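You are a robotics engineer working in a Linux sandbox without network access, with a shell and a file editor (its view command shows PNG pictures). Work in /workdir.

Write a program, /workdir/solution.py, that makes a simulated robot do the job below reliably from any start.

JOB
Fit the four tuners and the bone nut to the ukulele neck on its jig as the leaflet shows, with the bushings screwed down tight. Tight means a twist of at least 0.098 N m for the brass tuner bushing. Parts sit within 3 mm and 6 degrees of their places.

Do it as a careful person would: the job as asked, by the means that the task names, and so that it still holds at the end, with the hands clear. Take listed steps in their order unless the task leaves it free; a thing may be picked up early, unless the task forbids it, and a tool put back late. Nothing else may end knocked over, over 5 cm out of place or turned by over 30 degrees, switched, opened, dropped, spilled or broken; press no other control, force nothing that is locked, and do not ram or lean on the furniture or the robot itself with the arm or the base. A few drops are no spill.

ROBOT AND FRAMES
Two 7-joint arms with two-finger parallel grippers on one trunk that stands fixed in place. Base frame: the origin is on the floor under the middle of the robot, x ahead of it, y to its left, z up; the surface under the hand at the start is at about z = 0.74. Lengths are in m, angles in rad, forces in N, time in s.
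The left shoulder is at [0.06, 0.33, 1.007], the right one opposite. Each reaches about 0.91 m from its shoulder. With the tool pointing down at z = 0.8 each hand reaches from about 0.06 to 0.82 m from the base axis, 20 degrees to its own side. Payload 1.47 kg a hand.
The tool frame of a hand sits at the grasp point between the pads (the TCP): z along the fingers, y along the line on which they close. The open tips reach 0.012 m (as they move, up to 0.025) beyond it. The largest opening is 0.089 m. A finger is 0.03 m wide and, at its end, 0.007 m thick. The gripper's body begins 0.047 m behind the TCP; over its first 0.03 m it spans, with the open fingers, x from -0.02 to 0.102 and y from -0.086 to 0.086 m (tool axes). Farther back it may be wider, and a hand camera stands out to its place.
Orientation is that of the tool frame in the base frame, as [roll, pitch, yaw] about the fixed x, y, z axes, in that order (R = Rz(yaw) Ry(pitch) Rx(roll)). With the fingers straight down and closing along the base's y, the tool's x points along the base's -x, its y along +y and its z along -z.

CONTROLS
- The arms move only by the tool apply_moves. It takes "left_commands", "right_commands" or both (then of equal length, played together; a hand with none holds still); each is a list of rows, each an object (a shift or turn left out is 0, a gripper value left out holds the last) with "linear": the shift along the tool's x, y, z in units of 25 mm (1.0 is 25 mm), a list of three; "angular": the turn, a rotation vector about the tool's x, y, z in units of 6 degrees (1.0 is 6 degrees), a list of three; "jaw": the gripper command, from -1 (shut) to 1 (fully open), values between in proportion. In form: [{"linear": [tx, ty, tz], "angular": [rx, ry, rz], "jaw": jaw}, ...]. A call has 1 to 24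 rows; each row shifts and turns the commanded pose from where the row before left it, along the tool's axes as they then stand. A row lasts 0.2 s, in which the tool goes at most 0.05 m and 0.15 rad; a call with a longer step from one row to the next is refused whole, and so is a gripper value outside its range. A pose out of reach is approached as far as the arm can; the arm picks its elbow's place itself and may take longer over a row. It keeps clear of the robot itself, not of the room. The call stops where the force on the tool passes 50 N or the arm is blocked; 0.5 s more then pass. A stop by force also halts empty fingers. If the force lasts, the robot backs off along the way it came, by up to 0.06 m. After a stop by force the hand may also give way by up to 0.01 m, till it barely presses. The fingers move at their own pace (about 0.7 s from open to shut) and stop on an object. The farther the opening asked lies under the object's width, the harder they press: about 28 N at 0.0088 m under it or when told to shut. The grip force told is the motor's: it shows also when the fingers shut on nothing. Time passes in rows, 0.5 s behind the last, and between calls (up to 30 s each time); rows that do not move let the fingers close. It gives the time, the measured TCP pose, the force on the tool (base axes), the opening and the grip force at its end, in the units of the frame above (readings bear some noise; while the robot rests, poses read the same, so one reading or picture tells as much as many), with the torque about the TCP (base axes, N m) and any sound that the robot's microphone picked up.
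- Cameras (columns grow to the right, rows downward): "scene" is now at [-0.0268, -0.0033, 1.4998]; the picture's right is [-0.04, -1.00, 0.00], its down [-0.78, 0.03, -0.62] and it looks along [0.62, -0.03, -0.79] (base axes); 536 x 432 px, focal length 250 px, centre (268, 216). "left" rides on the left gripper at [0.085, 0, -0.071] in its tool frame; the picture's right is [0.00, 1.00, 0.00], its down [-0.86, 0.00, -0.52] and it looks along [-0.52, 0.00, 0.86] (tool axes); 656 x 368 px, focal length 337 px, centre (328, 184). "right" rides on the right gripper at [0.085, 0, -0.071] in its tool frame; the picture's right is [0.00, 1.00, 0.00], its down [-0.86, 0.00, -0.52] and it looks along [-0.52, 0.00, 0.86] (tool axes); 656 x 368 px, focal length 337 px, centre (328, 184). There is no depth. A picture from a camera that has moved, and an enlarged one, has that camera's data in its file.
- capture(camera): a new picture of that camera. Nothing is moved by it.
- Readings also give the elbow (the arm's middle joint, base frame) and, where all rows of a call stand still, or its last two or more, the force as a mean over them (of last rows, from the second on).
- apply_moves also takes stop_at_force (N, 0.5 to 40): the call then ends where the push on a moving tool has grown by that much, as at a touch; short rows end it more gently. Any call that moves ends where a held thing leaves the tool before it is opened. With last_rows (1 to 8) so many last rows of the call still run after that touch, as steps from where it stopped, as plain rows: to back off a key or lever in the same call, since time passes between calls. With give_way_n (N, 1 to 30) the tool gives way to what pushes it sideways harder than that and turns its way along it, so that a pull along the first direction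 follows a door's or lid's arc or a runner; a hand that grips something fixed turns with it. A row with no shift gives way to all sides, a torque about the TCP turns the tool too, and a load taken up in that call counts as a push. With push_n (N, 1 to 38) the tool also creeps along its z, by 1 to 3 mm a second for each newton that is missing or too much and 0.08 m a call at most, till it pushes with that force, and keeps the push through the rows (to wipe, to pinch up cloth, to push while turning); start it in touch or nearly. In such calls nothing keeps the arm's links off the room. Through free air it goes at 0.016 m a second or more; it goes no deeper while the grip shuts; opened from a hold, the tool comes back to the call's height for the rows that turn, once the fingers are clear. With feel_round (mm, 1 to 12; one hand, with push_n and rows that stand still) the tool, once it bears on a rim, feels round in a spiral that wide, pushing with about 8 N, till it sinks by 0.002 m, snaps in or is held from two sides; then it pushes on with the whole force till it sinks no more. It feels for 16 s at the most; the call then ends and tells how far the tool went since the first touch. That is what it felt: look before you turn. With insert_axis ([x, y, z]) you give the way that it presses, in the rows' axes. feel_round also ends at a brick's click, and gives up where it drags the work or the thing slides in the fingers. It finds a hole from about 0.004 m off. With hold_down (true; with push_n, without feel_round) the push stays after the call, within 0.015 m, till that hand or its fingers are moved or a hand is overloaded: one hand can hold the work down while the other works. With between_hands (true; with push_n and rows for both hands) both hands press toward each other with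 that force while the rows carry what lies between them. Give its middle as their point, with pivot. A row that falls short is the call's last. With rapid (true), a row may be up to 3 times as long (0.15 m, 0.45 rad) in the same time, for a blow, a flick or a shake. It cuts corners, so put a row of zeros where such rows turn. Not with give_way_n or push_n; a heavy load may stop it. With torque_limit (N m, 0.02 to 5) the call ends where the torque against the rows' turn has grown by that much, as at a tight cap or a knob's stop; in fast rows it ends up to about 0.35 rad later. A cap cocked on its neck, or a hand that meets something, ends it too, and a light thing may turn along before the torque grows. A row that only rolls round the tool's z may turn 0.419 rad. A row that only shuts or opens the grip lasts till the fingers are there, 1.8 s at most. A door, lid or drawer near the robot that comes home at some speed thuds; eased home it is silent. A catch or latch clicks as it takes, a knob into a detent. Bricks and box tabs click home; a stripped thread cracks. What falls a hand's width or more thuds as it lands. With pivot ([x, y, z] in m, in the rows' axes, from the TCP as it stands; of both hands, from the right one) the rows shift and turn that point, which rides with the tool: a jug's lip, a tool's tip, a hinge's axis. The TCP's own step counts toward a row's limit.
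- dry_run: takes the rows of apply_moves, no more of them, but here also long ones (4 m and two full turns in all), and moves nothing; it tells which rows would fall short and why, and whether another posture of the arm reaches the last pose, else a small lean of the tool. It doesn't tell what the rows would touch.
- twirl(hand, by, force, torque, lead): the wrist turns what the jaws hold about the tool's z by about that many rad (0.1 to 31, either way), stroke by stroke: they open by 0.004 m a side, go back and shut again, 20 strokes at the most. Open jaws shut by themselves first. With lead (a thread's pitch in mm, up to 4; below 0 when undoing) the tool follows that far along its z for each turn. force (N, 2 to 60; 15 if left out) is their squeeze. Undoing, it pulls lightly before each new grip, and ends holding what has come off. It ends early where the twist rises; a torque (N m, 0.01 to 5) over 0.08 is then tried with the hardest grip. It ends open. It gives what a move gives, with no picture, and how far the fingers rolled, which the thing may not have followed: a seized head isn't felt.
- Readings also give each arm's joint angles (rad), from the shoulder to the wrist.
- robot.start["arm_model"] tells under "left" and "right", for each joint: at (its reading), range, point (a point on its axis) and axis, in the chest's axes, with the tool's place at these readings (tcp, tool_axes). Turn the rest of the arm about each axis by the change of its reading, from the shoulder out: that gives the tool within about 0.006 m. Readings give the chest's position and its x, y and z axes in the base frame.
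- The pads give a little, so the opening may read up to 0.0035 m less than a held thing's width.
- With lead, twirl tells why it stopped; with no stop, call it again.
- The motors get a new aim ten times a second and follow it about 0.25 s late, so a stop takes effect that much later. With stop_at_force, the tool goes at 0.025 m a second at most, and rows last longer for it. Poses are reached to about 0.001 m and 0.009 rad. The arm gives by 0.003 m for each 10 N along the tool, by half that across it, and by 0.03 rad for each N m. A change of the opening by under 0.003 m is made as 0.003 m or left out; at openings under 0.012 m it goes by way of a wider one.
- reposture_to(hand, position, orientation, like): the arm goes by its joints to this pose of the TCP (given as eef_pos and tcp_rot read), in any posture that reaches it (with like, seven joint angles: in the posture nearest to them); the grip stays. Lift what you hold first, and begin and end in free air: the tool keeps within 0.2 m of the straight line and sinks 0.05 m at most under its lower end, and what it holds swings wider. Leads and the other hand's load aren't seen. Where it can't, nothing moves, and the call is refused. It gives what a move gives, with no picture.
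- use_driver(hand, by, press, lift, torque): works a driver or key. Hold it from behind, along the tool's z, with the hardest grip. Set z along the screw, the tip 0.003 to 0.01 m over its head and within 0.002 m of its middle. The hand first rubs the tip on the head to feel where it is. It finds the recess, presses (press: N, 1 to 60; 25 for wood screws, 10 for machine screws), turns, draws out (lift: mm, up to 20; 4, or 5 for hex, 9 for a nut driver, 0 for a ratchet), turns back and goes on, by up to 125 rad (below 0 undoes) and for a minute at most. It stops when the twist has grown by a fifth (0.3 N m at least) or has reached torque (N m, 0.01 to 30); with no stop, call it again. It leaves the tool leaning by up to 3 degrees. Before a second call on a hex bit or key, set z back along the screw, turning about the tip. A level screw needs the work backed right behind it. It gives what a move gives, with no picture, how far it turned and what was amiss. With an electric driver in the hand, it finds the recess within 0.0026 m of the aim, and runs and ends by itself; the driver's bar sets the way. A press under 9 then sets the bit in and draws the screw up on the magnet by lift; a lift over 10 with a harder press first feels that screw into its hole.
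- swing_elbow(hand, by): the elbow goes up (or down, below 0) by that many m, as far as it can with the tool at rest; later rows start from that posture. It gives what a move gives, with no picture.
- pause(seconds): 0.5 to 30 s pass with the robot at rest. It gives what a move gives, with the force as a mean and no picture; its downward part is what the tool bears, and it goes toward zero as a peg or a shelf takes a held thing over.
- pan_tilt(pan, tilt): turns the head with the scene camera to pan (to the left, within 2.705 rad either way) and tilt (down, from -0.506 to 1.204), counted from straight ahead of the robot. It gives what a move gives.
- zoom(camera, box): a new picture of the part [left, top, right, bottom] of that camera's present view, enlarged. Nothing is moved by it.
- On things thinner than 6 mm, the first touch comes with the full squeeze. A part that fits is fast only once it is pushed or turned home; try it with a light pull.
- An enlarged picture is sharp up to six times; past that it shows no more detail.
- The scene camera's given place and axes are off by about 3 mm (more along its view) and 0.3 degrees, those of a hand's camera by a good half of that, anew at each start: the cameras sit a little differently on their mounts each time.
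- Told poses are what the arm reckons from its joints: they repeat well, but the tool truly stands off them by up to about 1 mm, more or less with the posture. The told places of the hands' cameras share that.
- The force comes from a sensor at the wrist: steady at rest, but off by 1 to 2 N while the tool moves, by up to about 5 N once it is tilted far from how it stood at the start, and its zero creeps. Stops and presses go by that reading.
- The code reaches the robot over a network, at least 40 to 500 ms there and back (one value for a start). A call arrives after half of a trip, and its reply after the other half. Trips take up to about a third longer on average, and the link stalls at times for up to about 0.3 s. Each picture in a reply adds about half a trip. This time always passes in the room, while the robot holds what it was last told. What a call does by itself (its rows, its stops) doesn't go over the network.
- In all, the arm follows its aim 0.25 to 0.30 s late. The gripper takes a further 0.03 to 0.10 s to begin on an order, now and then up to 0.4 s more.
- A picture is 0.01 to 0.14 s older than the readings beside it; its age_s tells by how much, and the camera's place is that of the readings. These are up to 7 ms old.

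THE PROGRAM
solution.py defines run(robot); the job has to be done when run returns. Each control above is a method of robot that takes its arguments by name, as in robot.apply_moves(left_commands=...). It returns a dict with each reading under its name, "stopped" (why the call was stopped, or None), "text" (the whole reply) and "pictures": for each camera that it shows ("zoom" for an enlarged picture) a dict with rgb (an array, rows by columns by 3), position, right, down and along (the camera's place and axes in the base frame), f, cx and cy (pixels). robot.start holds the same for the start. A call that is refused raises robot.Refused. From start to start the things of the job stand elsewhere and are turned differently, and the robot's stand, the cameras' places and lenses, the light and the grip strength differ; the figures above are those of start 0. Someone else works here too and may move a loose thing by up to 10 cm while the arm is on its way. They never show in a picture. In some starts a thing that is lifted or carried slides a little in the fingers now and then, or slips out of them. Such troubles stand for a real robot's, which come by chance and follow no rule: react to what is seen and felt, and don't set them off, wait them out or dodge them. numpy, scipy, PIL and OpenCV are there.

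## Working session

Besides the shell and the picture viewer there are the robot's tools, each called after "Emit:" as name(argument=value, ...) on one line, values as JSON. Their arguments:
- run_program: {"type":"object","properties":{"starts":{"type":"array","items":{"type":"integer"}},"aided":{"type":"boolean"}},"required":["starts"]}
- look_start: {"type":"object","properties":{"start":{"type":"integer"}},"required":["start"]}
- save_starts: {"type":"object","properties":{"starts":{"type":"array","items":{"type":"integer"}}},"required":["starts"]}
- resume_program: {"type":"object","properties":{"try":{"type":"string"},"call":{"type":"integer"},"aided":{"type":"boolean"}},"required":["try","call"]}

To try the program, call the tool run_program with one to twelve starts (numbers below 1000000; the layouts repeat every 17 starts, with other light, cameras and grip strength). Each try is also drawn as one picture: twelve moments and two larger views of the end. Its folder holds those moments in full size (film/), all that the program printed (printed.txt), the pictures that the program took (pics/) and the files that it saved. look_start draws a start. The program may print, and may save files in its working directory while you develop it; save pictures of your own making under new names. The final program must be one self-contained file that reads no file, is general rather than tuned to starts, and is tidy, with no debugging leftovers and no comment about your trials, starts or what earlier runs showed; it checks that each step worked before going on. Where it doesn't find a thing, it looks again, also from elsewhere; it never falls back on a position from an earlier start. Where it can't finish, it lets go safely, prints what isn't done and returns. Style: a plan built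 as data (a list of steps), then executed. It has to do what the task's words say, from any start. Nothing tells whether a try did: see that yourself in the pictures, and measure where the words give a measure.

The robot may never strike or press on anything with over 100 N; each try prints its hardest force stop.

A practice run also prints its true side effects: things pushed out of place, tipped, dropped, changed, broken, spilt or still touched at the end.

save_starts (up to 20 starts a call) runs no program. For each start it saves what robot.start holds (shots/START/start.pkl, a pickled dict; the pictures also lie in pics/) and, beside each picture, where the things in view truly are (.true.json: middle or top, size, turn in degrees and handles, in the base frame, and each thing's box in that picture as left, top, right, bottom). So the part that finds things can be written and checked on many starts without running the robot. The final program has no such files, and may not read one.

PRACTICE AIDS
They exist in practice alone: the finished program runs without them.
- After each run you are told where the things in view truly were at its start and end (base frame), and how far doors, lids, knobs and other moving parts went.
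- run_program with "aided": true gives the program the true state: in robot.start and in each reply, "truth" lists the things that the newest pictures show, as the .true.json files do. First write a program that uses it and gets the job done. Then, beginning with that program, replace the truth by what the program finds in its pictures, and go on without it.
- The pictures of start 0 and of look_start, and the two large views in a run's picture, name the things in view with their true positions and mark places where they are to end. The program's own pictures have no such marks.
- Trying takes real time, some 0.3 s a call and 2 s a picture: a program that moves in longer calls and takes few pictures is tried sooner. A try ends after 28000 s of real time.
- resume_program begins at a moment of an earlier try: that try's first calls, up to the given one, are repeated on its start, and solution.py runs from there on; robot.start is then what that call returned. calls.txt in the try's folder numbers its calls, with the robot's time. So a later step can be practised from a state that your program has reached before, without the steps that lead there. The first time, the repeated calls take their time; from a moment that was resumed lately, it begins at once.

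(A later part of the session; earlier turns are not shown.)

```bash
cd /workdir && cat src/h_job.py
```

```text
# ---------------------------------------------------------------- the steps of the job

THREAD_START, BUSHING_SEAT = 13.0, HEAD_HEIGHT - 4
LEAD, TWIST = 0.8, 0.2
POST_TOP = Shape(POST, step=0.5, keep=lambda points: points[:, 2] > 26)
NUDGES = [(0, 0), (-0.9, 0), (0.9, 0), (0, 0.8), (0, -0.8), (-1.6, 0), (1.6, 0)]


def is_at(pose, seat, period=2 * PI):
    """Whether a thing stands well within the allowed 3 mm and 6 degrees of its seat."""
    error = inv(seat) @ pose
    return norm(error[:3, 3]) < 2.2 and max(tilt(error), abs(wrap(heading(error[:3, 0]), period))) < 5 * DEG


class Job(Bench):
    def __init__(self, robot):
        super().__init__(robot)
        self.checked = False

    @property
    def neck(self):
        return self.of_kind(NECK_KIND)[0]

    def tuner_seat(self, hole):
        return self.jig @ upright((*hole, 0), -np.sign(hole[0]) * PI / 2)

    def nut_seats(self):
        return [self.neck.pose @ upright((0, SLOT_Y, HEAD_HEIGHT), half) for half in (0, PI)]

    def tuner_in(self, hole):
        return next((t for t in self.of_kind(TUNER_KIND) if t.fixed and self.over(t, hole)
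                     or is_at(t.pose, self.tuner_seat(hole))), None)

    def bushing_on(self, hole):
        return next((t for t in self.of_kind(BUSHING_KIND) if t.fixed and self.over(t, hole)), None)

    def over(self, thing, hole):
        return norm(moved(inv(self.jig), thing.pose[:3, 3])[:2] - hole) < 8

    def loose(self, kind):
        seated = [self.tuner_in(hole) for hole in HOLES]
        return [thing for thing in self.of_kind(kind) if not thing.fixed and thing not in seated]

    def next_loose(self, kind):
        """The loose thing of a kind that is easiest to take: upright, and near the pocket plate."""
        if not self.loose(kind):
            self.surveyed = False
            raise Trouble(f'no loose {kind.name} was found')
        return min(self.loose(kind), key=lambda t: (t.snags, tilt(t.pose) > 0.1, norm(t.middle - self.jig[:3, 3])))

    def aim_at(self, arm, goal, hover, point, width):
        """Hold the load over its goal and look at both. Sees that it still sits right in the fingers,
        and gives the picture."""
        thing, held = arm.load[:2]
        self.travel(arm, raised(level_hold(goal, held), hover))
        view = arm.look(point, width)
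        match = fit([(view, thing.body[0])], arm.pose @ held, (2, 1, 0.1), (0.03, 0.03, 0.05), 2, arm.pose[:3, :3])
        slid, swung = apart(match.pose, arm.pose @ held)
        if match.score < 0.7 * thing.kind.least_score or slid > 2.5 or tilt(match.pose) > 2 * DEG + 0.8 / thing.kind.shape.radius:
            raise Trouble(f'the {thing.kind.name} sits askew in the fingers')
        arm.load = arm.load._replace(held=inv(arm.pose) @ match.pose)
        view.own.append((thing.body[0], match.pose))
        return view

    def lower(self, arm, goal, drop, force):
        """Lower the load from over its goal till it bears; gives how far it stays over the goal."""
        arm.settle(raised(level_hold(goal, arm.load.held), drop))
        arm.shift(-(drop + 3) * Z, 2, stop_at_force=force)
        arm.rest()
        return (arm.pose @ arm.load.held - goal)[2, 3]

    def insert(self, arm, goal, drop, force, slack):
        """Lower the load to its goal; where it lands on a rim, try again a little to the side."""
        for nudge in NUDGES:
            if self.lower(arm, frame(arm.aim[:3, :2] @ nudge) @ goal, drop, force) < slack:
                return
            arm.shift(2 * Z)
        raise Trouble(f'the {arm.load.thing.kind.name} would not go in')

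    def press(self, arm, point):
        """Press a thing home at a point on its top with the tips of the shut fingers."""
        arm.set_opening(0)
        arm.move(tool(point + (6 + fingertip(0)) * Z, lean_and_yaw(arm.aim)[1]), 12)
        arm.shift(-11 * Z, 1.5, stop_at_force=10)
        arm.shift(35 * Z, 12)

    def refit_jig(self, view, shape, pose):
        """Correct the jig's place by a picture of a shape that is fixed to it."""
        match = fit([(view, shape)], pose, (2, 2, 0), (0, 0, 0.03), 2.5)
        if match.score < 0.35:
            self.surveyed = False
            raise Trouble('the jig is not where it was')
        self.move_jig(match.pose @ inv(pose) @ self.jig)

    # -- clearing the jig

    def in_the_way(self):
        """Loose parts on or beside the pocket plate, and small ones where the neck will lie."""
        def blocks(thing):
            x, y = moved(inv(self.jig), thing.points)[:, :2].T
            on_bed = (abs(x) < 42) & (y > -335) & (y < 0) & (thing.kind is not TUNER_KIND)
            return (on_bed | (abs(x) < 62) & (abs(y) < 60)).any()

        return [] if self.has_neck() else [thing for kind in PARTS for thing in self.loose(kind) if blocks(thing)]

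    def is_clear(self):
        return not self.in_the_way()

    def clear_jig(self):
        for _ in self.in_the_way():
            self.carry_aside(max(self.in_the_way(), key=lambda thing: (-thing.snags, thing.points[:, 2].max())))

    # -- tuners

    def fit_tuner(self, hole):
        tuner = self.next_loose(TUNER_KIND)
        arm, goal = self.fetch(tuner, [self.tuner_seat(hole)])
        view = self.aim_at(arm, goal, 14, moved(self.jig, (*hole / 2, 12)), 130)
        view.covers = self.bodies()[1:]
        self.refit_jig(view, PLATE, self.jig)
        self.insert(arm, self.tuner_seat(hole), 7, 3, 2)
        self.release(arm, 4)
        view = self.look(arm, tuner.middle, 80, tuner)
        match = fit_level([view], TUNER, self.tuner_seat(hole), 2)
        tuner.pose = match.pose
        if (match.score < TUNER_KIND.least_score or not self.tuner_in(hole)) and not self.examine(tuner):
            self.lose(tuner, 'did not stay in its pocket')

    # -- neck

    def lay_neck(self):
        neck, tuners = self.next_loose(NECK_KIND), [self.tuner_in(hole) for hole in HOLES]
        doubtful = tuners
        for views in self.glances(moved(self.jig, 15 * Z), 130, 2, *tuners):
            doubtful = [t for t in doubtful if fit_level(views, TUNER, t.pose, 2).score < 0.8 * TUNER_KIND.least_score]
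            if not doubtful:
                break
        else:
            self.lose(doubtful[0], 'is no longer in its pocket')
        seat = raised(self.jig, NECK_SEAT)
        if not is_at(neck.pose, seat):
            arm, _ = self.fetch(neck, [seat])
            self.aim_at(arm, seat, POST_HEIGHT - NECK_SEAT + 12, moved(seat, (0, -50, 50)), 200)
            self.insert(arm, seat, POST_HEIGHT - NECK_SEAT + 6, 6, 8)
            self.release(arm, 5)
            self.press(arm, moved(seat, (0, -100, FRETBOARD_HEIGHT + 1)))
        for views in self.glances(moved(seat, (0, -15, HEAD_HEIGHT)), 140, 3, neck):
            match = fit([(v, NECK) for v in views], seat, (2, 2, 2), (0.03, 0.03, 0.03), 2)
            if match.score > NECK_KIND.least_score and is_at(match.pose, seat):
                neck.pose = fit_level(views, NECK, seat, 2).pose
                for thing in (neck, *tuners):
                    thing.fixed = True
                return
        self.lose(neck, 'does not lie flat over the posts')

    # -- bushings

    def start_bushing(self, hole):
        bushing = self.next_loose(BUSHING_KIND)
        drop = POST_HEIGHT - NECK_SEAT - THREAD_START + 3
        goals = [self.neck.pose @ upright((*hole, THREAD_START), turn) for turn in np.arange(4) * PI / 6]
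        arm, goal = self.fetch(bushing, goals)
        view = self.aim_at(arm, goal, drop + 12, goal[:3, 3] + 18 * Z, 70)
        tuner = self.tuner_in(hole)
        view.covers = self.bodies(tuner)
        post = fit([(view, POST_TOP)], frame((*goal[:2, 3], self.jig[2, 3])), (1.2, 1.2, 0), (0, 0, 0), 2.5)
        if post.score < 0.3:
            self.surveyed = False
            raise Trouble('the post is not where it was')
        goal[:2, 3] = tuner.pose[:2, 3] = post.pose[:2, 3]
        self.insert(arm, goal, drop, 4, 4)
        self.release(arm, 4)
        bushing.fixed = True

    def is_tight(self, hole):
        return bool(self.bushing_on(hole)) and self.bushing_on(hole).tight

    def gauge(self, bushing):
        """Find how a bushing is turned and how high it stands on its post; gives that height over
        the neck's underside."""
        guesses = [upright((*bushing.pose[:2, 3], self.neck.pose[2, 3] + height), yaw * DEG)
                   for height in (BUSHING_SEAT, 10.5, THREAD_START) for yaw in (0, 20, 40)]
        for views in self.glances(bushing.middle, 50, 3, bushing):
            match = max((fit([(v, BUSHING) for v in views], guess, (1, 1, 2), (0, 0, 0.3), 2) for guess in guesses),
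                        key=lambda m: m.score)
            if match.score > BUSHING_KIND.least_score:
                bushing.pose = match.pose
                return (match.pose - self.neck.pose)[2, 3]
        self.lose(bushing, 'is not on its post')

    def tighten(self, hole):
        bushing = self.bushing_on(hole)
        height = self.gauge(bushing)
        ground, hand = self.ground(), body_points(20)
        post = np.r_[bushing.pose[:2, 3], self.neck.pose[2, 3] + FLANGE_TOP + 1 + fingertip(12)]
        options = [(abs(angles[6]), arm, yaw) for arm in self.arms
                   for yaw in heading(bushing.pose[:3, 0]) + np.arange(6) * PI / 3
                   if (angles := arm.solve(tool(post + height * Z, yaw))) is not None
                   and all(ground.room(moved(tool(post + 8 * Z, yaw + a), hand), 6) > 2 for a in (-1.6, -0.8, 0, 0.8, 1.6))]
        if not options:
            raise Trouble('no hand can turn the bushing')
        _, arm, yaw = min(options, key=lambda option: option[0] + option[1].parked)
        self.travel(arm, tool(post + 35 * Z, yaw), 20)
        stops = 0
        for _ in range(10):
            arm.settle(tool(post + height * Z, lean_and_yaw(arm.aim)[1]))
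            turn = float(np.clip(2 * PI * (height - BUSHING_SEAT) / LEAD, 8, 13))
            lead = LEAD if height > BUSHING_SEAT + 0.5 else 0.1
            reply = arm.call('twirl', hand=arm.side, by=turn, lead=lead, torque=TWIST)
            arm.aim = arm.pose
            height = max(BUSHING_SEAT, height - lead * turn / (2 * PI))
            stops = stops + 1 if 'torque' in (reply['stopped'] or '') else 0
            if stops == 2:
                break
        arm.shift(40 * Z, 12)
        height = self.gauge(bushing)
        bushing.tight = stops == 2 and height < BUSHING_SEAT + 1.5

    # -- nut

    def has_nut(self):
        return any(nut.fixed for nut in self.of_kind(NUT_KIND))

    def fit_nut(self):
        nut = self.next_loose(NUT_KIND)
        arm, goal = self.fetch(nut, [raised(seat, 1.2) for seat in self.nut_seats()])
        view = self.aim_at(arm, goal, 15, goal[:3, 3] + 10 * Z, 90)
        view.covers = self.bodies(self.neck)[1:]
        self.refit_jig(view, NECK, self.neck.pose)
        goal = min(self.nut_seats(), key=lambda seat: apart(seat, goal)[1])
        to_ridge, offset = self.neck.pose[:3, 1], 0.3
        for _ in range(12):
            height = self.lower(arm, frame(offset * to_ridge) @ goal, 9, 4)
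            if height < 2.2:
                break
            offset += 0.6 if height > 5.1 else -0.6
            arm.shift(2 * Z)
        else:
            raise Trouble('the nut would not go in')
        self.release(arm, 4)
        self.press(arm, moved(goal, NUT_HEIGHT * Z))
        nut.fixed = self.sits(nut)
        if not nut.fixed and not self.examine(nut):
            self.lose(nut, 'did not stay in its slot')

    def sits(self, nut):
        """Whether the nut stands in its slot, measured against the neck in the same pictures."""
        for views in self.glances(moved(self.nut_seats()[0], NUT.middle), 80, 3, nut, self.neck):
            self.neck.pose = fit_level(views, NECK, self.neck.pose, 2).pose
            hide(views, self.bodies(nut))
            seat = self.nut_seats()[0]
            match = fit([(v, NUT) for v in views], seat, (2, 1, 2), (0.1, 0.1, 0.05), 2, seat[:3, :3])
            if match.score > NUT_KIND.least_score and is_at(match.pose, seat):
                nut.pose = match.pose
                return True
        return False

    # -- the end

    def look_over(self):
        """See once more that each part is within the allowed 3 mm and 6 degrees of its place."""
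        neck = self.neck.pose
        seats = {self.neck: neck, self.of_kind(NUT_KIND)[0]: self.nut_seats()[0]}
        for hole in HOLES:
            bushing = self.bushing_on(hole)
            seats[self.tuner_in(hole)] = self.tuner_seat(hole)
            seats[bushing] = frame(moved(neck, (*hole, BUSHING_SEAT)), bushing.pose[:3, :3])
        for views in self.glances(moved(neck, (0, -15, HEAD_HEIGHT)), 140, 3, *self.things):
            for thing, seat in list(seats.items()):
                hide(views, self.bodies(thing))
                match = fit([(v, thing.body[0]) for v in views], seat, (1.5, 1.5, 1.5), (0.01, 0.01, 0.06), 2)
                if match.score > 0.7 * thing.kind.least_score and np.less(apart(match.pose, seat), (3, 6 * DEG)).all():
                    del seats[thing]
            if not seats:
                break
        for thing in seats:
            print(f'A {thing.kind.name} does not seem to be in its place.')
        self.checked = True

    def hands_clear(self):
        for arm in self.arms:
            self.park(arm)


Step = namedtuple('Step', 'name action is_done arguments', defaults=[()])
NUMBERED = list(enumerate(HOLES, 1))
PLAN = [
    Step('set up the hand cameras', Job.set_up, lambda job: job.calibrated),
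    Step('have the hands empty', Job.empty_hands, Job.hands_are_empty),
    Step('find the jig and the parts', Job.survey, lambda job: job.surveyed),
    Step("clear the neck's place on the jig", Job.clear_jig, Job.is_clear),
    *[Step(f'stand tuner {n} in its pocket', Job.fit_tuner, Job.tuner_in, (hole,)) for n, hole in NUMBERED],
    Step('lay the neck over the posts', Job.lay_neck, Job.has_neck),
    *[step for n, hole in NUMBERED for step in (
        Step(f'put bushing {n} on its post', Job.start_bushing, Job.bushing_on, (hole,)),
        Step(f'screw bushing {n} tight', Job.tighten, Job.is_tight, (hole,)))],
    Step('stand the nut in its slot', Job.fit_nut, Job.has_nut),
    Step('look the work over', Job.look_over, lambda job: job.checked),
]
TRIES = 8


def attempt(robot, name, action, *arguments):
    try:
        action(*arguments)
    except (Trouble, robot.Refused) as trouble:
        print(f'{name}: {trouble}')


def run(robot):
    job, tries = Job(robot), Counter()

    def open_steps():
        return (step for step in PLAN if job.jig is None and step.arguments or not step.is_done(job, *step.arguments))

    while (step := next(open_steps(), None)) and tries[step.name] < TRIES:
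        tries[step.name] += 1
        attempt(robot, step.name, step.action, job, *step.arguments)
    attempt(robot, 'draw the hands back', job.hands_clear)
    undone = [step.name for step in open_steps()]
    print('Not done: ' + '; '.join(undone) if undone else 'Done: tuners, neck, bushings and nut are fitted.')
```

```bash
cd /workdir && cat src/g_bench.py
```

```text
# ---------------------------------------------------------------- finding and moving things

BOARD = TABLE + BOARD_HEIGHT
NECK_SEAT = 12.4
TRAVEL_LEVEL = TABLE + 75
SEARCH_SPAN = np.array([300, 450])
PARTS = [TUNER_KIND, BUSHING_KIND, NUT_KIND]

# A thing in a hand: its pose in the tool frame, the opening, and the tool's pose when it was taken.
Load = namedtuple('Load', 'thing held width origin')


def level_hold(goal, held):
    """The tool's pose, with the fingers straight down, that brings a held thing to a goal."""
    pose = tool((0, 0, 0), lean_and_yaw(goal @ inv(held))[1])
    return frame((goal - pose @ held)[:3, 3]) @ pose


def backed(pose, distance):
    return pose @ frame(-distance * Z)


class Bench:
    """The two arms, and what is known of the things on the table."""

    def __init__(self, robot):
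        readings = dict(robot.start)
        self.arms = [Arm(robot, side, readings) for side in ('left', 'right')]
        scene = robot.start['pictures']['scene']
        axes = np.c_[scene['right'], scene['down'], scene['along']]
        self.overview = View('scene', scene, frame(np.multiply(scene['position'], 1000), axes))
        self.jig = self.clutter = None
        self.things, self.misses = [], []
        self.calibrated = self.surveyed = False

    @property
    def middle(self):
        return moved(self.jig, (-40, -135, 0))

    def of_kind(self, kind):
        return [thing for thing in self.things if thing.kind is kind]

    def has_neck(self):
        return any(neck.fixed for neck in self.of_kind(NECK_KIND))

    def bodies(self, *without):
        held = [arm.load.thing for arm in self.arms if arm.load]
        jig = [] if self.jig is None else [(JIG_BULK, self.jig)]
        return jig + [thing.body for thing in self.things if thing not in (*without, *held)]

    def ground(self, *without):
        """What a hand has to keep clear of."""
        return Ground(self.bodies(*without), self.clutter)

    def footing(self, *without):
        """What a thing may rest on or lie behind; low clutter might be the thing itself."""
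        tall = np.where(self.clutter > TABLE + CLUTTER_HEIGHT + 1, self.clutter, np.float32(TABLE))
        return Ground(self.bodies(*without), tall)

    def move_jig(self, pose):
        for thing in self.things:
            if thing.fixed:
                thing.pose = pose @ inv(self.jig) @ thing.pose
        self.jig = pose

    def lose(self, thing, why):
        self.things.remove(thing)
        self.surveyed = False
        raise Trouble(f'the {thing.kind.name} {why}')

    # -- ways through the air

    def travel(self, arm, goal, opening=None):
        """Go up, across and down to a pose, with the other arm out of the way."""
        for other in self.arms:
            if other is not arm:
                self.park(other)
        self.fly(arm, goal, opening)

    def fly(self, arm, goal, opening=None):
        bulk = hand_points(max(arm.opening, opening or 0))
        if arm.load:
            bulk = np.vstack([bulk, moved(arm.load.held, arm.load.thing.body[0].points)])

        def high(pose):
            return raised(pose, max(0, TRAVEL_LEVEL - moved(pose, bulk)[:, 2].min()))

        ground, start, end, turn = self.ground(), high(arm.aim), high(goal), arm.wrist_turn(goal)
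        hub = np.array([450, 100 * arm.sign, max(start[2, 3], end[2, 3], 900)])
        first, second = frame(hub, start[:3, :3]), frame(hub, end[:3, :3])
        routes = [line(start, end, turn=turn), line(start, first) + line(first, second, turn=turn) + line(second, end)]
        routes = [[high(pose) for pose in route] for route in routes]
        route = max(routes, key=lambda route: min(5, *(ground.room(moved(pose, bulk), 6) for pose in route)))
        if opening and start[2, 3] > arm.aim[2, 3] + 5:
            arm.move(start, 25)
        rise = line(arm.aim, start, 25) if start[2, 3] > arm.aim[2, 3] + 1 else []
        descent = line(end, goal, 20) if end[2, 3] > goal[2, 3] else []
        arm.play(rise + route + descent, opening)
        if np.greater(apart(arm.pose, goal), (8, 0.1)).any():
            arm.aim = arm.pose
            raise Trouble(f'the {arm.side} arm fell short of a pose')

    def park(self, arm):
        if not arm.parked:
            home = tool((330, 430 * arm.sign, 1020), arm.sign * PI / 2)
            self.fly(arm, home, WIDE_OPEN)
            arm.straighten(home)
            arm.parked = True

    # -- looking

    def set_up(self):
        """Bring both arms into a known posture and calibrate their cameras against the table."""
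        for arm in self.arms:
            arm.straighten(tool((420, 200 * arm.sign, 1080), 0.1 * arm.sign))
        for arm in self.arms:
            for x, y in [(340, 170), (380, 120), (420, 220)]:
                arm.move(tool((x, y * arm.sign, 960), 0, 0.45))
                if arm.calibrate():
                    break
            arm.play(line(arm.aim, tool((420, 200 * arm.sign, 1080), 0.1 * arm.sign)), WIDE_OPEN)
        self.calibrated = True

    def find_jig(self):
        """Find the jig by its blue plate, or by the neck once that lies over it."""
        kind, level = (NECK_KIND, BOARD + NECK_SEAT) if self.has_neck() else (PLATE_KIND, BOARD)
        flat = Ground(heights=np.full(MAP_SIZE, level, np.float32))
        for x, y, z in [(420, 200, 1080), (500, 150, 1060), (460, 300, 1100)]:
            views = []
            for arm in self.arms:
                self.fly(arm, tool((x, y * arm.sign, z), 0.1 * arm.sign), WIDE_OPEN)
                views.append(arm.look(moved(arm.pose, 300 * Z), 1000))
            marks = detect(views, kind, flat, np.array([600, 50, BOARD]), SEARCH_SPAN, 8)
            jigs = [fit_level(views, JIG, upright((*m.pose[:2, 3], BOARD), heading(m.pose[:3, 0]) + half), 5)
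                    for m in marks[:3] for half in (0, PI)]
            if jigs and (best := max(jigs, key=lambda m: m.score)).score > (0.3 if self.has_neck() else 0.45):
                return self.move_jig(best.pose)
        raise Trouble('the jig was not found')

    def scan(self, aside, ahead):
        """Pictures of the table round the jig, from in front and from behind, by both hands."""
        views = []
        for arm in sorted(self.arms, key=lambda arm: arm.parked):
            for x, bearing in [(ahead - 140, 0.1 * arm.sign), (ahead + 110, PI)]:
                pose = lookout((*self.middle[:2] + (x, aside * arm.sign), 1115), 0, bearing, 0.26)
                if arm.reaches(pose):
                    self.travel(arm, pose, WIDE_OPEN)
                    views += [arm.look(moved(pose @ arm.mount, (0, y, 300)), 139) for y in (-98, 0, 98)]
        return views

    def survey(self):
        """Find the jig and all that is loose; for what is missing, look from more places."""
        spurned = []
        for aside, ahead in [(135, 0), (70, -50), (300, -30), (200, 40)]:
            if self.jig is None:
                self.find_jig()
            views = self.scan(aside, ahead)
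            match = register(views, self.jig, self.bodies()[1:])
            if match.score < 0.35:
                self.find_jig()
                match = register(views, self.jig, self.bodies()[1:])
            self.move_jig(match.pose)
            self.recognise(views, spurned)
            if all(len(self.of_kind(kind)) == kind.total for kind in [NECK_KIND, *PARTS]):
                break
        self.surveyed = True

    def recognise(self, views, spurned):
        """Keep the things that still lie where they did, and search the pictures for the others."""
        for thing in [t for t in self.things if not t.fixed]:
            hide(views, self.bodies(thing))
            near = [view for view in views if view.shows(thing.middle, 10)]
            match = fit_level(near, thing.kind.shape, thing.pose, 2) if near else None
            if match and (match.score < 0.8 * thing.kind.least_score or apart(match.pose, thing.pose)[0] > 2.5):
                self.things.remove(thing)
        hide([self.overview, *views], self.bodies())
        if self.clutter is None:
            self.clutter = clutter([self.overview, *views], self.middle)
        for kind in [NECK_KIND, *PARTS]:
            if len(self.of_kind(kind)) < kind.total:
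                tries = 8 if kind is NECK_KIND else 140
                self.confirm(kind, detect(views, kind, self.footing(), self.middle, SEARCH_SPAN, tries), spurned)
                hide(views, self.bodies())
        self.clutter = np.minimum(self.clutter, clutter(views, self.middle))

    def confirm(self, kind, matches, spurned):
        """Look closely at the likeliest matches till enough things of a kind are known."""
        looks = kind.total + 4
        for match in matches:
            if len(self.of_kind(kind)) == kind.total or not looks or match.score < 0.6 * kind.least_score:
                return
            thing = Thing(kind, match.pose)
            middle = thing.middle
            if self.is_new(thing) and not any(k is kind and norm(spot - middle) < 8 for k, spot in spurned):
                looks -= 1
                if self.examine(thing, 1 + (match.score > 1.1 * kind.least_score)):
                    self.things.append(thing)
                else:
                    spurned.append((kind, middle))

    def is_new(self, thing, *without):
        others = [other for other in self.things if other not in without and NECK_KIND not in (other.kind, thing.kind)]
        return not any(other.overlaps(thing) or thing.overlaps(other) for other in others)

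    def look(self, arm, point, width, *without):
        """A picture round a point in which the known things, but for some, count as in the way."""
        view = arm.look(point, width)
        view.covers = self.bodies(*without)
        return view

    def glances(self, point, width, sides, *without):
        """Pairs of pictures of a spot from near by, each from another side, where nothing hides it."""
        ground, footing, hand = self.ground(*without), self.footing(*without), hand_points(WIDE_OPEN)
        rays, options, used = np.linspace(0.04, 0.4, 20)[:, None], [], []
        for arm, turn, lean, farther in product(self.arms, np.arange(8) * PI / 4 + 0.25, (0.3, 0.6), (0, 60)):
            bearing = heading(point - arm.shoulder) + arm.sign * turn
            poses = [lookout(point, 140 + width + farther, bearing, lean, aside) for aside in (-40, 40)]
            bulk = np.vstack([moved(pose, hand) for pose in poses])
            if ground.room(bulk, 6) > 8 and bulk[:, 2].min() > TABLE + 62:
                sights = np.vstack([point + rays * ((pose @ CAMERA)[:3, 3] - point) - 5 * Z for pose in poses])
                hidden = np.mean(sights[:, 2] < footing.under(sights, 3))
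                effort = 2 * arm.parked + abs(wrap(bearing - lean_and_yaw(arm.aim)[1])) / 4
                options.append((60 * hidden + 8 * lean + farther / 12 + effort, arm, bearing, poses))
        for _, arm, bearing, poses in sorted(options, key=lambda option: option[0]):
            if len(used) < sides and all(abs(wrap(bearing - other)) > 1.2 for other in used) and arm.reaches(*poses):
                used.append(bearing)
                self.travel(arm, poses[0], WIDE_OPEN)
                first = self.look(arm, point, width, *without)
                arm.move(poses[1])
                yield [first, self.look(arm, point, width, *without)]

    def examine(self, thing, sides=2):
        """Look closely at where a thing is thought to be; tells whether it was found there."""
        kind, shape, footing = thing.kind, thing.kind.shape, self.footing(thing)
        for views in self.glances(thing.middle, min(2 * shape.radius + 30, 140), sides, thing):
            guess = fit([(v, shape) for v in views], thing.pose, (3, 3, 2), (0.1, 0.1, 0.3), pivot=shape.middle)
            matches = [judge(views, kind, guess, footing)]
            if kind is not NECK_KIND:
                matches += detect(views, kind, footing, thing.middle, 10 + 0.6 * shape.radius, 16)
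            for match in sorted(matches, key=lambda m: -m.score):
                if match.score > kind.least_score and self.is_new(Thing(kind, match.pose), thing):
                    thing.pose = at_rest(views, kind, match.pose, footing)
                    return True
        return False

    # -- taking and setting down

    def take(self, arm, thing, grasp):
        """See that a thing is still there, grip it and lift it."""
        kind, held = thing.kind, inv(grasp.pose) @ thing.pose
        self.travel(arm, backed(grasp.pose, 60), min(grasp.opening + 40, WIDE_OPEN))
        view = self.look(arm, moved(thing.pose, kind.shape.middle), 2.6 * kind.shape.radius, thing)
        match = fit([(view, thing.body[0])], thing.pose, (2, 2, 0), (0, 0, 0.08), 2.5, pivot=kind.shape.middle)
        if match.score < 0.8 * kind.least_score or np.greater(apart(match.pose, thing.pose), (3, 0.15)).any():
            if self.examine(thing):
                raise Trouble(f'the {kind.name} lies otherwise than was thought')
            self.lose(thing, 'is no longer where it was')
        thing.pose = match.pose
        goal = thing.pose @ inv(held)
        clear = 4 + np.clip(fingertip(grasp.opening) - moved(held, kind.shape.points)[:, 2].min(), 8, 40)
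        arm.play(line(arm.aim, backed(goal, 50)) + [backed(goal, 50)] * 2, grasp.opening)
        arm.settle(backed(goal, clear))
        arm.shift(clear * goal[:3, 2], 4, stop_at_force=6)
        arm.rest()
        if (goal - arm.pose)[:3, 3] @ goal[:3, 2] > 2:
            self.give_up(arm, thing, goal, 'could not be reached by the fingers')
        arm.set_opening(0)
        if not -3.6 < arm.opening - grasp.grip.width < 2.5:
            arm.set_opening(grasp.opening)
            self.give_up(arm, thing, goal, 'was not gripped as meant')
        arm.load = Load(thing, inv(arm.pose) @ thing.pose, arm.opening, arm.pose)
        arm.shift(25 * Z, 8)

    def give_up(self, arm, thing, pose, why):
        """Draw back from a grasp that failed, and see how the thing lies now."""
        self.misses.append(pose)
        arm.move(backed(arm.aim, 40))
        if not self.examine(thing):
            self.lose(thing, why)
        raise Trouble(f'the {thing.kind.name} {why}')

    def demerit(self, grasp):
        """The cost of a grasp, raised where grasps much like it have failed."""
        tips = moved(grasp.pose, 24 * Z)
        return grasp.cost + sum(25 for miss in self.misses if norm(moved(miss, 24 * Z) - tips) < 8
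                                and abs(miss[:3, 1] @ grasp.pose[:3, 1]) > np.cos(12 * DEG))

    def release(self, arm, gap):
        """Open the fingers a little and draw them back."""
        load, arm.load = arm.load, None
        load.thing.pose = arm.pose @ load.held
        arm.set_opening(load.width + 2 * gap)
        arm.move(backed(arm.aim, 45), 12)

    def set_down(self, arm, pose):
        self.travel(arm, raised(pose, 10))
        arm.shift(-16 * Z, 2, stop_at_force=3)
        thing = arm.load.thing
        self.release(arm, 7)
        if not self.examine(thing):
            self.lose(thing, 'did not stay where it was set down')

    def free_place(self, arm, thing, held, pitch, height):
        """A pose of the tool for setting a thing down on the bare table in front of the jig, or None."""
        ground, hand = self.ground(thing), body_points(40)
        patch = np.vstack([disc(radius) for radius in (5, 18, 31, 44)])
        spots = self.middle[:2] + grid((-175, -190, -205, -235), range(-190, 191, 20))
        spots = spots[ground.under(spots[:, None] + patch, 6).max(1) < TABLE + 1]
        handy = moved(self.jig, (-230, -90, 0))[:2]
        for spot in sorted(spots, key=lambda spot: norm(spot - handy)):
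            options = []
            for yaw in heading(self.jig[:3, 0]) + np.arange(12) * PI / 6:
                pose = tool((0, 0, TABLE + height), yaw, pitch)
                pose[:2, 3] = spot - moved(pose @ held, thing.kind.shape.middle)[:2]
                if ground.room(moved(pose, hand), 6) > 4 and arm.reaches(pose, raised(pose, 70)):
                    options.append(pose)
            if options:
                return min(options, key=lambda pose: abs(arm.solve(pose)[6]))
        return None

    def carry_aside(self, thing):
        """Take a thing to the table in front of the jig and set it down as near upright as may be."""
        ground, placeless = self.ground(thing), set()
        for grasp in sorted(turning_grasps(thing, ground), key=self.demerit):
            for arm in self.reaching(grasp.pose):
                if (arm, grasp.sequel[0]) in placeless:
                    continue
                place = self.free_place(arm, thing, inv(grasp.pose) @ thing.pose, *grasp.sequel)
                placeless.add((arm, grasp.sequel[0]))
                if place is not None:
                    self.take(arm, thing, grasp)
                    return self.set_down(arm, place)
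        thing.snags += 1
        if not self.examine(thing):
            self.lose(thing, 'is no longer where it was')
        raise Trouble(f'no hand can get at the {thing.kind.name}')

    def reaching(self, *poses):
        """The arms that can go straight in to each of the poses, the handiest first."""
        arms = sorted(self.arms, key=lambda arm: norm(poses[0][:3, 3] - arm.shoulder) + 80 * arm.parked)
        return (arm for arm in arms if arm.reaches(*poses, *(backed(pose, 60) for pose in poses)))

    def fetch(self, thing, goals):
        """Take a thing upright in a hand that can bring it to one of the goals, moving or turning it
        over first if need be. Gives that arm and goal."""
        for _ in range(6):
            if tilt(thing.pose) < 2 * DEG:
                ground = self.ground(thing)
                options = [(grasp, goal) for goal in goals for grasp in fitting_grasps(thing, ground, goal)]
                for grasp, goal in sorted(options, key=lambda option: self.demerit(option[0])):
                    there = goal @ inv(thing.pose) @ grasp.pose
                    if ground.room(moved(there, body_points(grasp.opening)), 3) > -2:
                        for arm in self.reaching(grasp.pose, there):
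                            self.take(arm, thing, grasp)
                            return arm, goal
            if thing.kind is NECK_KIND:
                break
            self.carry_aside(thing)
        raise Trouble(f'the {thing.kind.name} could not be taken upright')

    def hands_are_empty(self):
        return not any(arm.load for arm in self.arms)

    def empty_hands(self):
        """After trouble: set down what is held; what has fallen is to be searched for."""
        arm = next(arm for arm in self.arms if arm.load)
        thing, held, _, place = arm.load
        if arm.opening < 1:
            arm.load = None
            self.lose(thing, 'has fallen')
        if thing.kind is not NECK_KIND:
            pitch = heading((-arm.aim[2, 2], arm.aim[2, 0]))
            height = -moved(tool((0, 0, 0), 0, pitch) @ held, thing.kind.shape.points)[:, 2].min()
            free = self.free_place(arm, thing, held, pitch, height)
            place = place if free is None else free
        self.set_down(arm, place)
```

```bash
cd /workdir && cat src/d_arm.py src/f_grasp.py
```

```text
# ---------------------------------------------------------------- an arm with its hand and camera

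DOWN = np.diag([-1.0, 1.0, -1.0])
CAMERA_LEAN = 0.5435
CAMERA = frame((85, 0, -71), rot(-CAMERA_LEAN * Y) @ rot(PI / 2 * Z))
PICTURE, FOCAL = np.array([656, 368]), 337
WIDE_OPEN = 89.0
TABLE = 740.0


def tool(place, yaw=0.0, pitch=0.0):
    """A pose with the fingers down; at yaw 0 the camera is on the robot's side of them, and
    a pitch above 0 raises it."""
    return frame(place, rot(yaw * Z) @ rot(pitch * Y) @ DOWN)


def lookout(target, distance, bearing, lean, aside=0.0):
    """The tool's pose from which its camera looks along a bearing at a target, leaning from straight down."""
    pose = tool((0, 0, 0), bearing, CAMERA_LEAN - lean)
    return frame(target - moved(pose @ CAMERA, (-aside, 0, distance))) @ pose


def lean_and_yaw(pose):
    lean = swing(-Z, pose[:3, 2])
    return lean, heading((rot(-lean) @ pose[:3, :3] @ DOWN)[:, 0])


def line(start, goal, step=40.0, turn=None):
    """Poses on the straight way between two poses; turn is the change of yaw, if not the shortest."""
    (lean0, yaw0), (lean1, yaw1) = lean_and_yaw(start), lean_and_yaw(goal)
    turn, way = wrap(yaw1 - yaw0) if turn is None else turn, (goal - start)[:3, 3]
    count = int(max(norm(way) / step, (abs(turn) + norm(lean1 - lean0)) / 0.13)) + 1
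    return [frame(start[:3, 3] + way * u, rot(lean0 + (lean1 - lean0) * u) @ rot((yaw0 + turn * u) * Z) @ DOWN)
            for u in np.arange(1, count + 1) / count]


class Arm:
    def __init__(self, robot, side, readings):
        self.robot, self.side, self.readings = robot, side, readings
        self.sign = 1 if side == 'left' else -1
        model = robot.start['arm_model'][side]
        chest = frame(np.multiply(readings['chest position'], 1000), np.array(readings['chest axes']).T)
        self.rest_angles, self.limits = np.array(model['at']), np.array(model['range'])
        self.rest_points = moved(chest, np.multiply(model['point'], 1000))
        self.rest_axes = unit(np.array(model['axis']) @ chest[:3, :3].T)
        self.rest_pose = chest @ frame(np.multiply(model['tcp'], 1000), rot(rotvec(np.array(model['tool_axes']).T)))
        self.shoulder = self.rest_points[0]
        self.mount = CAMERA
        self.aim = self.pose
        self.load = None
        self.parked = self.still = False

    def read(self, name):
        return np.array(self.readings[f'{self.side}_{name}'], float)

    @property
    def pose(self):
        return frame(self.read('eef_pos') * 1000, Rotation.from_euler('xyz', self.read('tcp_rot')).as_matrix())

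    @property
    def angles(self):
        return self.read('joint angles')

    @property
    def opening(self):
        return float(self.read('grip_width')) * 1000

    def forward(self, angles):
        """The tool's pose, and a point and the axis of each joint."""
        chain, points, axes = np.eye(4), [], []
        for change, point, axis in zip(angles - self.rest_angles, self.rest_points, self.rest_axes):
            points.append(moved(chain, point))
            axes.append(chain[:3, :3] @ axis)
            chain = chain @ turned(change * axis, point)
        return chain @ self.rest_pose, np.array(points), np.array(axes)

    def solve(self, goal):
        """Joint angles for a pose with the elbow straight up, or None if it is out of easy reach."""
        if norm(goal[:3, 3] - 250 * goal[:3, 2] - self.shoulder) > 800:
            return None
        bearing = heading(goal[:3, 3] - 250 * goal[:3, 2] - self.shoulder)
        roll = wrap(self.sign * (lean_and_yaw(goal)[1] - bearing) - PI)
        angles, free = np.array([-self.sign * bearing, 0.1, 0, 1.6, 0, 1.0, roll]), [0, 1, 3, 4, 5, 6]
        for _ in range(25):
            pose, points, axes = self.forward(angles)
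            error = np.r_[(goal[:3, 3] - pose[:3, 3]) / 300, rotvec(goal @ inv(pose))]
            if abs(error).max() < 1e-3:
                angles[6] = wrap(angles[6])
                inside = (angles > self.limits[:, 0] + 0.08) & (angles < self.limits[:, 1] - 0.08)
                easy = angles[3] < 2.8 and angles[5] > 0.25 and points[:6, 2].min() > TABLE + 85
                return angles if inside.all() and easy else None
            rates = np.c_[np.cross(axes, pose[:3, 3] - points) / 300, axes][free]
            step = np.linalg.solve(rates @ rates.T + 1e-3 * np.eye(6), rates @ error)
            angles[free] += step / max(1, abs(step).max() / 0.4)
        return None

    def reaches(self, *poses):
        return all(self.solve(pose) is not None for pose in poses)

    def call(self, name, **arguments):
        reply = getattr(self.robot, name)(**arguments)
        self.readings.update(reply)
        self.parked, self.still = False, name == 'pause'
        return reply

    def rest(self):
        if not self.still:
            self.call('pause', seconds=0.5)

    def play(self, poses, opening=None, **options):
        """Send the tool through poses; tells whether a touch stopped it."""
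        for first in range(0, len(poses), 24):
            rows, start = [], self.aim[:3, 3]
            for pose in poses[first:first + 24]:
                step, self.aim = inv(self.aim) @ pose, pose
                rows.append({'linear': (step[:3, 3] / 25).tolist(), 'angular': (rotvec(step) / (6 * DEG)).tolist()})
                if opening is not None:
                    rows[-1]['jaw'] = float(np.clip(2 * opening / WIDE_OPEN - 1, -1, 1))
            stopped = self.call('apply_moves', **{self.side + '_commands': rows}, **options)['stopped'] or ''
            if "row's line" in stopped:
                way = unit(self.aim[:3, 3] - start)
                self.aim = frame(way * (way @ (self.pose - self.aim)[:3, 3])) @ self.aim
            elif stopped or 'push_n' in options:
                self.aim = self.pose
            if self.load and opening is None and self.opening < max(self.load.width - 3, 1):
                self.load = self.load._replace(width=self.opening)
                raise Trouble(f'the {self.load.thing.kind.name} slipped in the fingers')
            if stopped and not options:
                raise Trouble(f'the {self.side} arm was stopped: {stopped}')
            if stopped:
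                return True
        return False

    def wrist_turn(self, goal):
        """The change of yaw to a goal, the way round that the wrist allows."""
        turn, angles = wrap(lean_and_yaw(goal)[1] - lean_and_yaw(self.aim)[1]), self.solve(goal)
        if angles is None:
            return turn
        return turn + 2 * PI * round((self.sign * (angles[6] - self.angles[6]) - turn) / (2 * PI))

    def move(self, goal, step=40.0, **options):
        return self.play(line(self.aim, goal, step), **options)

    def shift(self, way, step=40.0, **options):
        return self.move(frame(way) @ self.aim, step, **options)

    def settle(self, goal):
        """Move to a goal nearby and take out what the arm falls short by."""
        self.move(goal, 10)
        for _ in range(2):
            self.rest()
            error = (goal - self.pose)[:3, 3]
            if norm(error) > 0.5:
                self.shift(error)

    def set_opening(self, opening):
        if abs(opening - self.opening) > 1.5:
            self.play([self.aim], opening)

    def straighten(self, goal):
        """Go to a pose in free air by the joints, so that the elbow ends straight up."""
        self.call('reposture_to', hand=self.side, position=(goal[:3, 3] / 1000).tolist(),
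                  orientation=Rotation.from_matrix(goal[:3, :3]).as_euler('xyz').tolist(),
                  like=self.solve(goal).tolist())
        self.aim = goal

    def look(self, point, width):
        """An enlarged picture round a point, about that wide there."""
        self.rest()
        camera = self.pose @ self.mount
        local = moved(inv(camera), point)
        half = PICTURE / 2 * np.clip(width * FOCAL / local[2] / PICTURE[1], 1 / 6, 1)
        middle = np.clip(PICTURE / 2 + FOCAL * local[:2] / local[2], half, PICTURE - half)
        reply = self.robot.zoom(camera=self.side, box=np.r_[middle - half, middle + half].tolist())
        return View(self.side, reply['pictures']['zoom'], camera, [(fingers(self.opening), self.pose)])

    def calibrate(self):
        """Find how the camera sits on the hand from the outlines of the fingers."""
        sights = []
        for opening, places in [(WIDE_OPEN, [(0, -48, 0), (0, 48, 0)]), (20, [(0, 0, 12)])]:
            self.set_opening(opening)
            for place in places:
                view = self.look(moved(self.pose, place), 48)
                view.own = []
                sights.append((view, fingers(self.opening + (0.3 if opening < WIDE_OPEN else 0))))
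        match = fit(sights, self.pose, (3, 3, 3), (0.004,) * 3, reach=5, outline_only=True)
        if match.score > 0.55:
            self.mount = inv(match.pose) @ self.pose @ self.mount
        return match.score > 0.55


# ---------------------------------------------------------------- choosing a grasp

def rim(width, length, radius):
    """Points (x, 0, z) round the edge of a finger's plate whose tip is at z = 0."""
    corners = oblong(width, 2 * length, radius, (0, -length))
    points = np.vstack([np.linspace(a, b, int(norm(b - a) / 3) + 1, endpoint=False)
                        for a, b in zip(corners, np.roll(corners, -1, 0))])
    return np.insert(points[points[:, 1] > -length], 1, 0, axis=1)


@cache
def finger_points(width, opening):
    """Points on the space that the fingers take from an opening to a width, in the tool frame."""
    tip, plate = max(fingertip(width), fingertip(opening)), opening / 2 + 6.9
    layers = [rim(31.4, 36, 3.7) + (0, y, tip) for y in np.linspace(width / 2, plate, int((plate - width / 2) / 4) + 2)]
    finger = np.vstack([*layers, rim(19, 28, 6.8) + (0, opening / 2 + 12.3, tip - 8)])
    return np.vstack([finger, finger * (1, -1, 1)])


@cache
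def body_points(opening):
    """Points on the rest of the hand: the fingers' roots, their links, the camera and the wrist."""
    tip, half, points = fingertip(opening), opening / 2, []
    for low, high in [((-16, -half - 26, tip - 52), (16, half + 26, tip - 36)),
                      ((-20, -half - 42, -100), (20, half + 42, tip - 50)),
                      ((0, -45, -100), (102, 45, -47)), ((-50, -50, -250), (50, 50, -95))]:
        box = grid(*[np.linspace(a, b, int((b - a) / 12) + 2) for a, b in zip(low, high)])
        points.append(box[((box == low) | (box == high)).any(1)])
    return np.vstack(points)


def hand_points(opening):
    opening = round(opening)
    return np.vstack([finger_points(opening, opening), body_points(opening)])


def off_pad(points):
    """How far points are outside the outline of a pad whose finger's tip is at z = 0."""
    beyond = np.stack([abs(points[..., 0]) - 11.45, points[..., 2] + 4.4], -1)
    return norm(beyond.clip(0), axis=-1) + beyond.max(-1).clip(None, 0) - 3.3


def crowding(ground, points):
    """A cost for how near sets of finger points come to the ground; endless where they would touch."""
    room = ground.room(points, 1)
    cost = (2.5 - room).clip(0) + 3 * (ground.room(points, 3) < 0) + (ground.room(points, 5) < 0)
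    return np.where(room < 0.9, np.inf, cost)


def rough_grips(thing):
    """Grips across a thing wherever its two outermost spots lie opposite each other."""
    grips, points = [], thing.kind.shape.points
    for bearing in range(0, 180, 10):
        axis = polar(90, bearing) @ thing.pose[:3, :3]
        along = points @ axis
        ends = [points[along > along.max() - 1], points[along < along.min() + 1]]
        if unit(ends[0].mean(0) - ends[1].mean(0)) @ axis > np.cos(25 * DEG):
            spots = np.vstack([(end.mean(0), end[(end @ thing.pose[2, :3]).argmax()]) for end in ends])
            spots += np.outer((along.max() + along.min()) / 2 - spots @ axis, axis)
            grips.append(Grip(axis, round(np.ptp(along)), spots, 0.7, 12))
    return grips


# Where the middle of the fingertips may lie from the middle of a grip, in the tool's axes.
TIP_PLACES = grid(np.arange(-16, 17, 1.6), [0], np.arange(-2, 13, 0.75))

# The pose is the tool's; sequel is what was chosen for afterwards.
Grasp = namedtuple('Grasp', 'cost pose grip opening sequel')


def grasps(thing, ground, grips, pitches, afterwards):
    """Ways to take a thing, the best first. afterwards(axes, places, fingers) gives a further cost and
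    a sequel for the tool at each of the places."""
    found = []
    for grip, sign in product(grips, (1, -1)):
        across = sign * thing.pose[:3, :3] @ grip.axis
        down, spots = unit(across[2] * across - Z), moved(thing.pose, grip.patch)
        centre = spots.mean(0)
        for pitch in pitches if abs(across[2]) < 0.6 else ():
            axes = rot(pitch * DEG * across) @ np.c_[np.cross(across, down), across, down]
            inside = -off_pad((spots - centre) @ axes - TIP_PLACES[:, None])
            covering = (inside / 1.5).clip(0, 1).mean(1) >= grip.share
            tips, depth = TIP_PLACES[covering], inside[covering].clip(0, 5).mean(1)
            local = (thing.points[::3] - centre) @ axes
            proud = local[abs(local[:, 1]) > grip.width / 2 + 0.6]
            free = off_pad(proud - tips[:, None]).min(1, initial=9) > 1.8
            places = centre + (tips - fingertip(grip.width) * Z) @ axes.T
            base = grip.cost + 2 * (5 - depth) + abs(tips[:, 0]) / 6 + abs(pitch) / 20 + 10 * abs(across[2])
            for gap, penalty in ((4, 0), (2.5, 4)):
                opening = max(round(grip.width + 2 * gap), 12)
                hand = finger_points(grip.width, opening)
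                free_here = np.flatnonzero(free)
                free_here = free_here[ground.room(places[free_here, None] + hand[::7] @ axes.T, 1) > 0.9]
                if len(free_here):
                    extra, sequels = afterwards(axes, places[free_here], hand)
                    costs = (base[free_here] + penalty + extra
                             + crowding(ground, places[free_here, None] + hand @ axes.T))
                    best = costs.argmin()
                    pose = frame(places[free_here[best]], axes)
                    way_in = np.vstack([hand[::3] - back * Z for back in (6, 12, 20)])
                    if (costs[best] < np.inf and ground.room(moved(pose, body_points(opening)), 6) > 4
                            and ground.room(moved(pose, way_in), 1) > 0.9):
                        found.append(Grasp(costs[best], pose, grip, opening, sequels[best]))
    return sorted(found, key=lambda grasp: grasp.cost)


def fitting_grasps(thing, ground, goal):
    """Upright grasps with which a thing can be brought to its place: near the middle of the pads,
    or for the neck with the camera over the headstock."""
    carry = goal @ inv(thing.pose)

    def fits_there(axes, places, hand):
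        costs = crowding(ground, moved(carry, places[:, None] + hand @ axes.T))
        to_origin = (thing.pose[:3, 3] - places) @ axes[:, 0]
        suits = to_origin > 0 if thing.kind is NECK_KIND else abs(to_origin) < 8.5
        return np.where(suits, costs, np.inf), [None] * len(places)

    return grasps(thing, ground, thing.kind.fitting_grips, [0], fits_there)


def turning_grasps(thing, ground):
    """Grasps from which a thing can be set down on bare table, as near upright as may be.
    The sequel is the tool's pitch and its height over the table there."""
    pitches = np.arange(-20, 71, 5) * DEG
    ups = np.array([tool((0, 0, 0), 0, pitch)[2, :3] for pitch in pitches])
    stance_ups, ranks, basins = map(np.array, zip(*thing.kind.stances))

    def set_down(axes, places, hand):
        up = ups @ axes.T
        off = np.arccos((up @ thing.pose[:3, :3] @ stance_ups.T).clip(-1, 1)) / basins
        costs = np.where(off < 1, 30 * ranks + 5 * off ** 2, 120 + 5 * off[:, :1]).min(1) + abs(pitches) / (25 * DEG)
        standing = places @ up.T - (thing.points @ up.T).min(0)
        least = np.maximum(1.2 - (hand @ ups.T).min(0), 6 - (body_points(20) @ ups.T).min(0))
        drops = (least - standing).clip(0)
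        costs = np.where(drops < 4, costs + 2.5 * drops, np.inf)
        best = np.arange(len(places)), costs.argmin(1)
        return costs[best], np.c_[pitches[best[1]], (standing + drops)[best]]

    grips = [*thing.kind.fitting_grips, *thing.kind.other_grips, *rough_grips(thing)]
    return grasps(thing, ground, grips, (-20, -15, -10, -5, 0, 5, 10, 15, 20, 35, 50), set_down)
```

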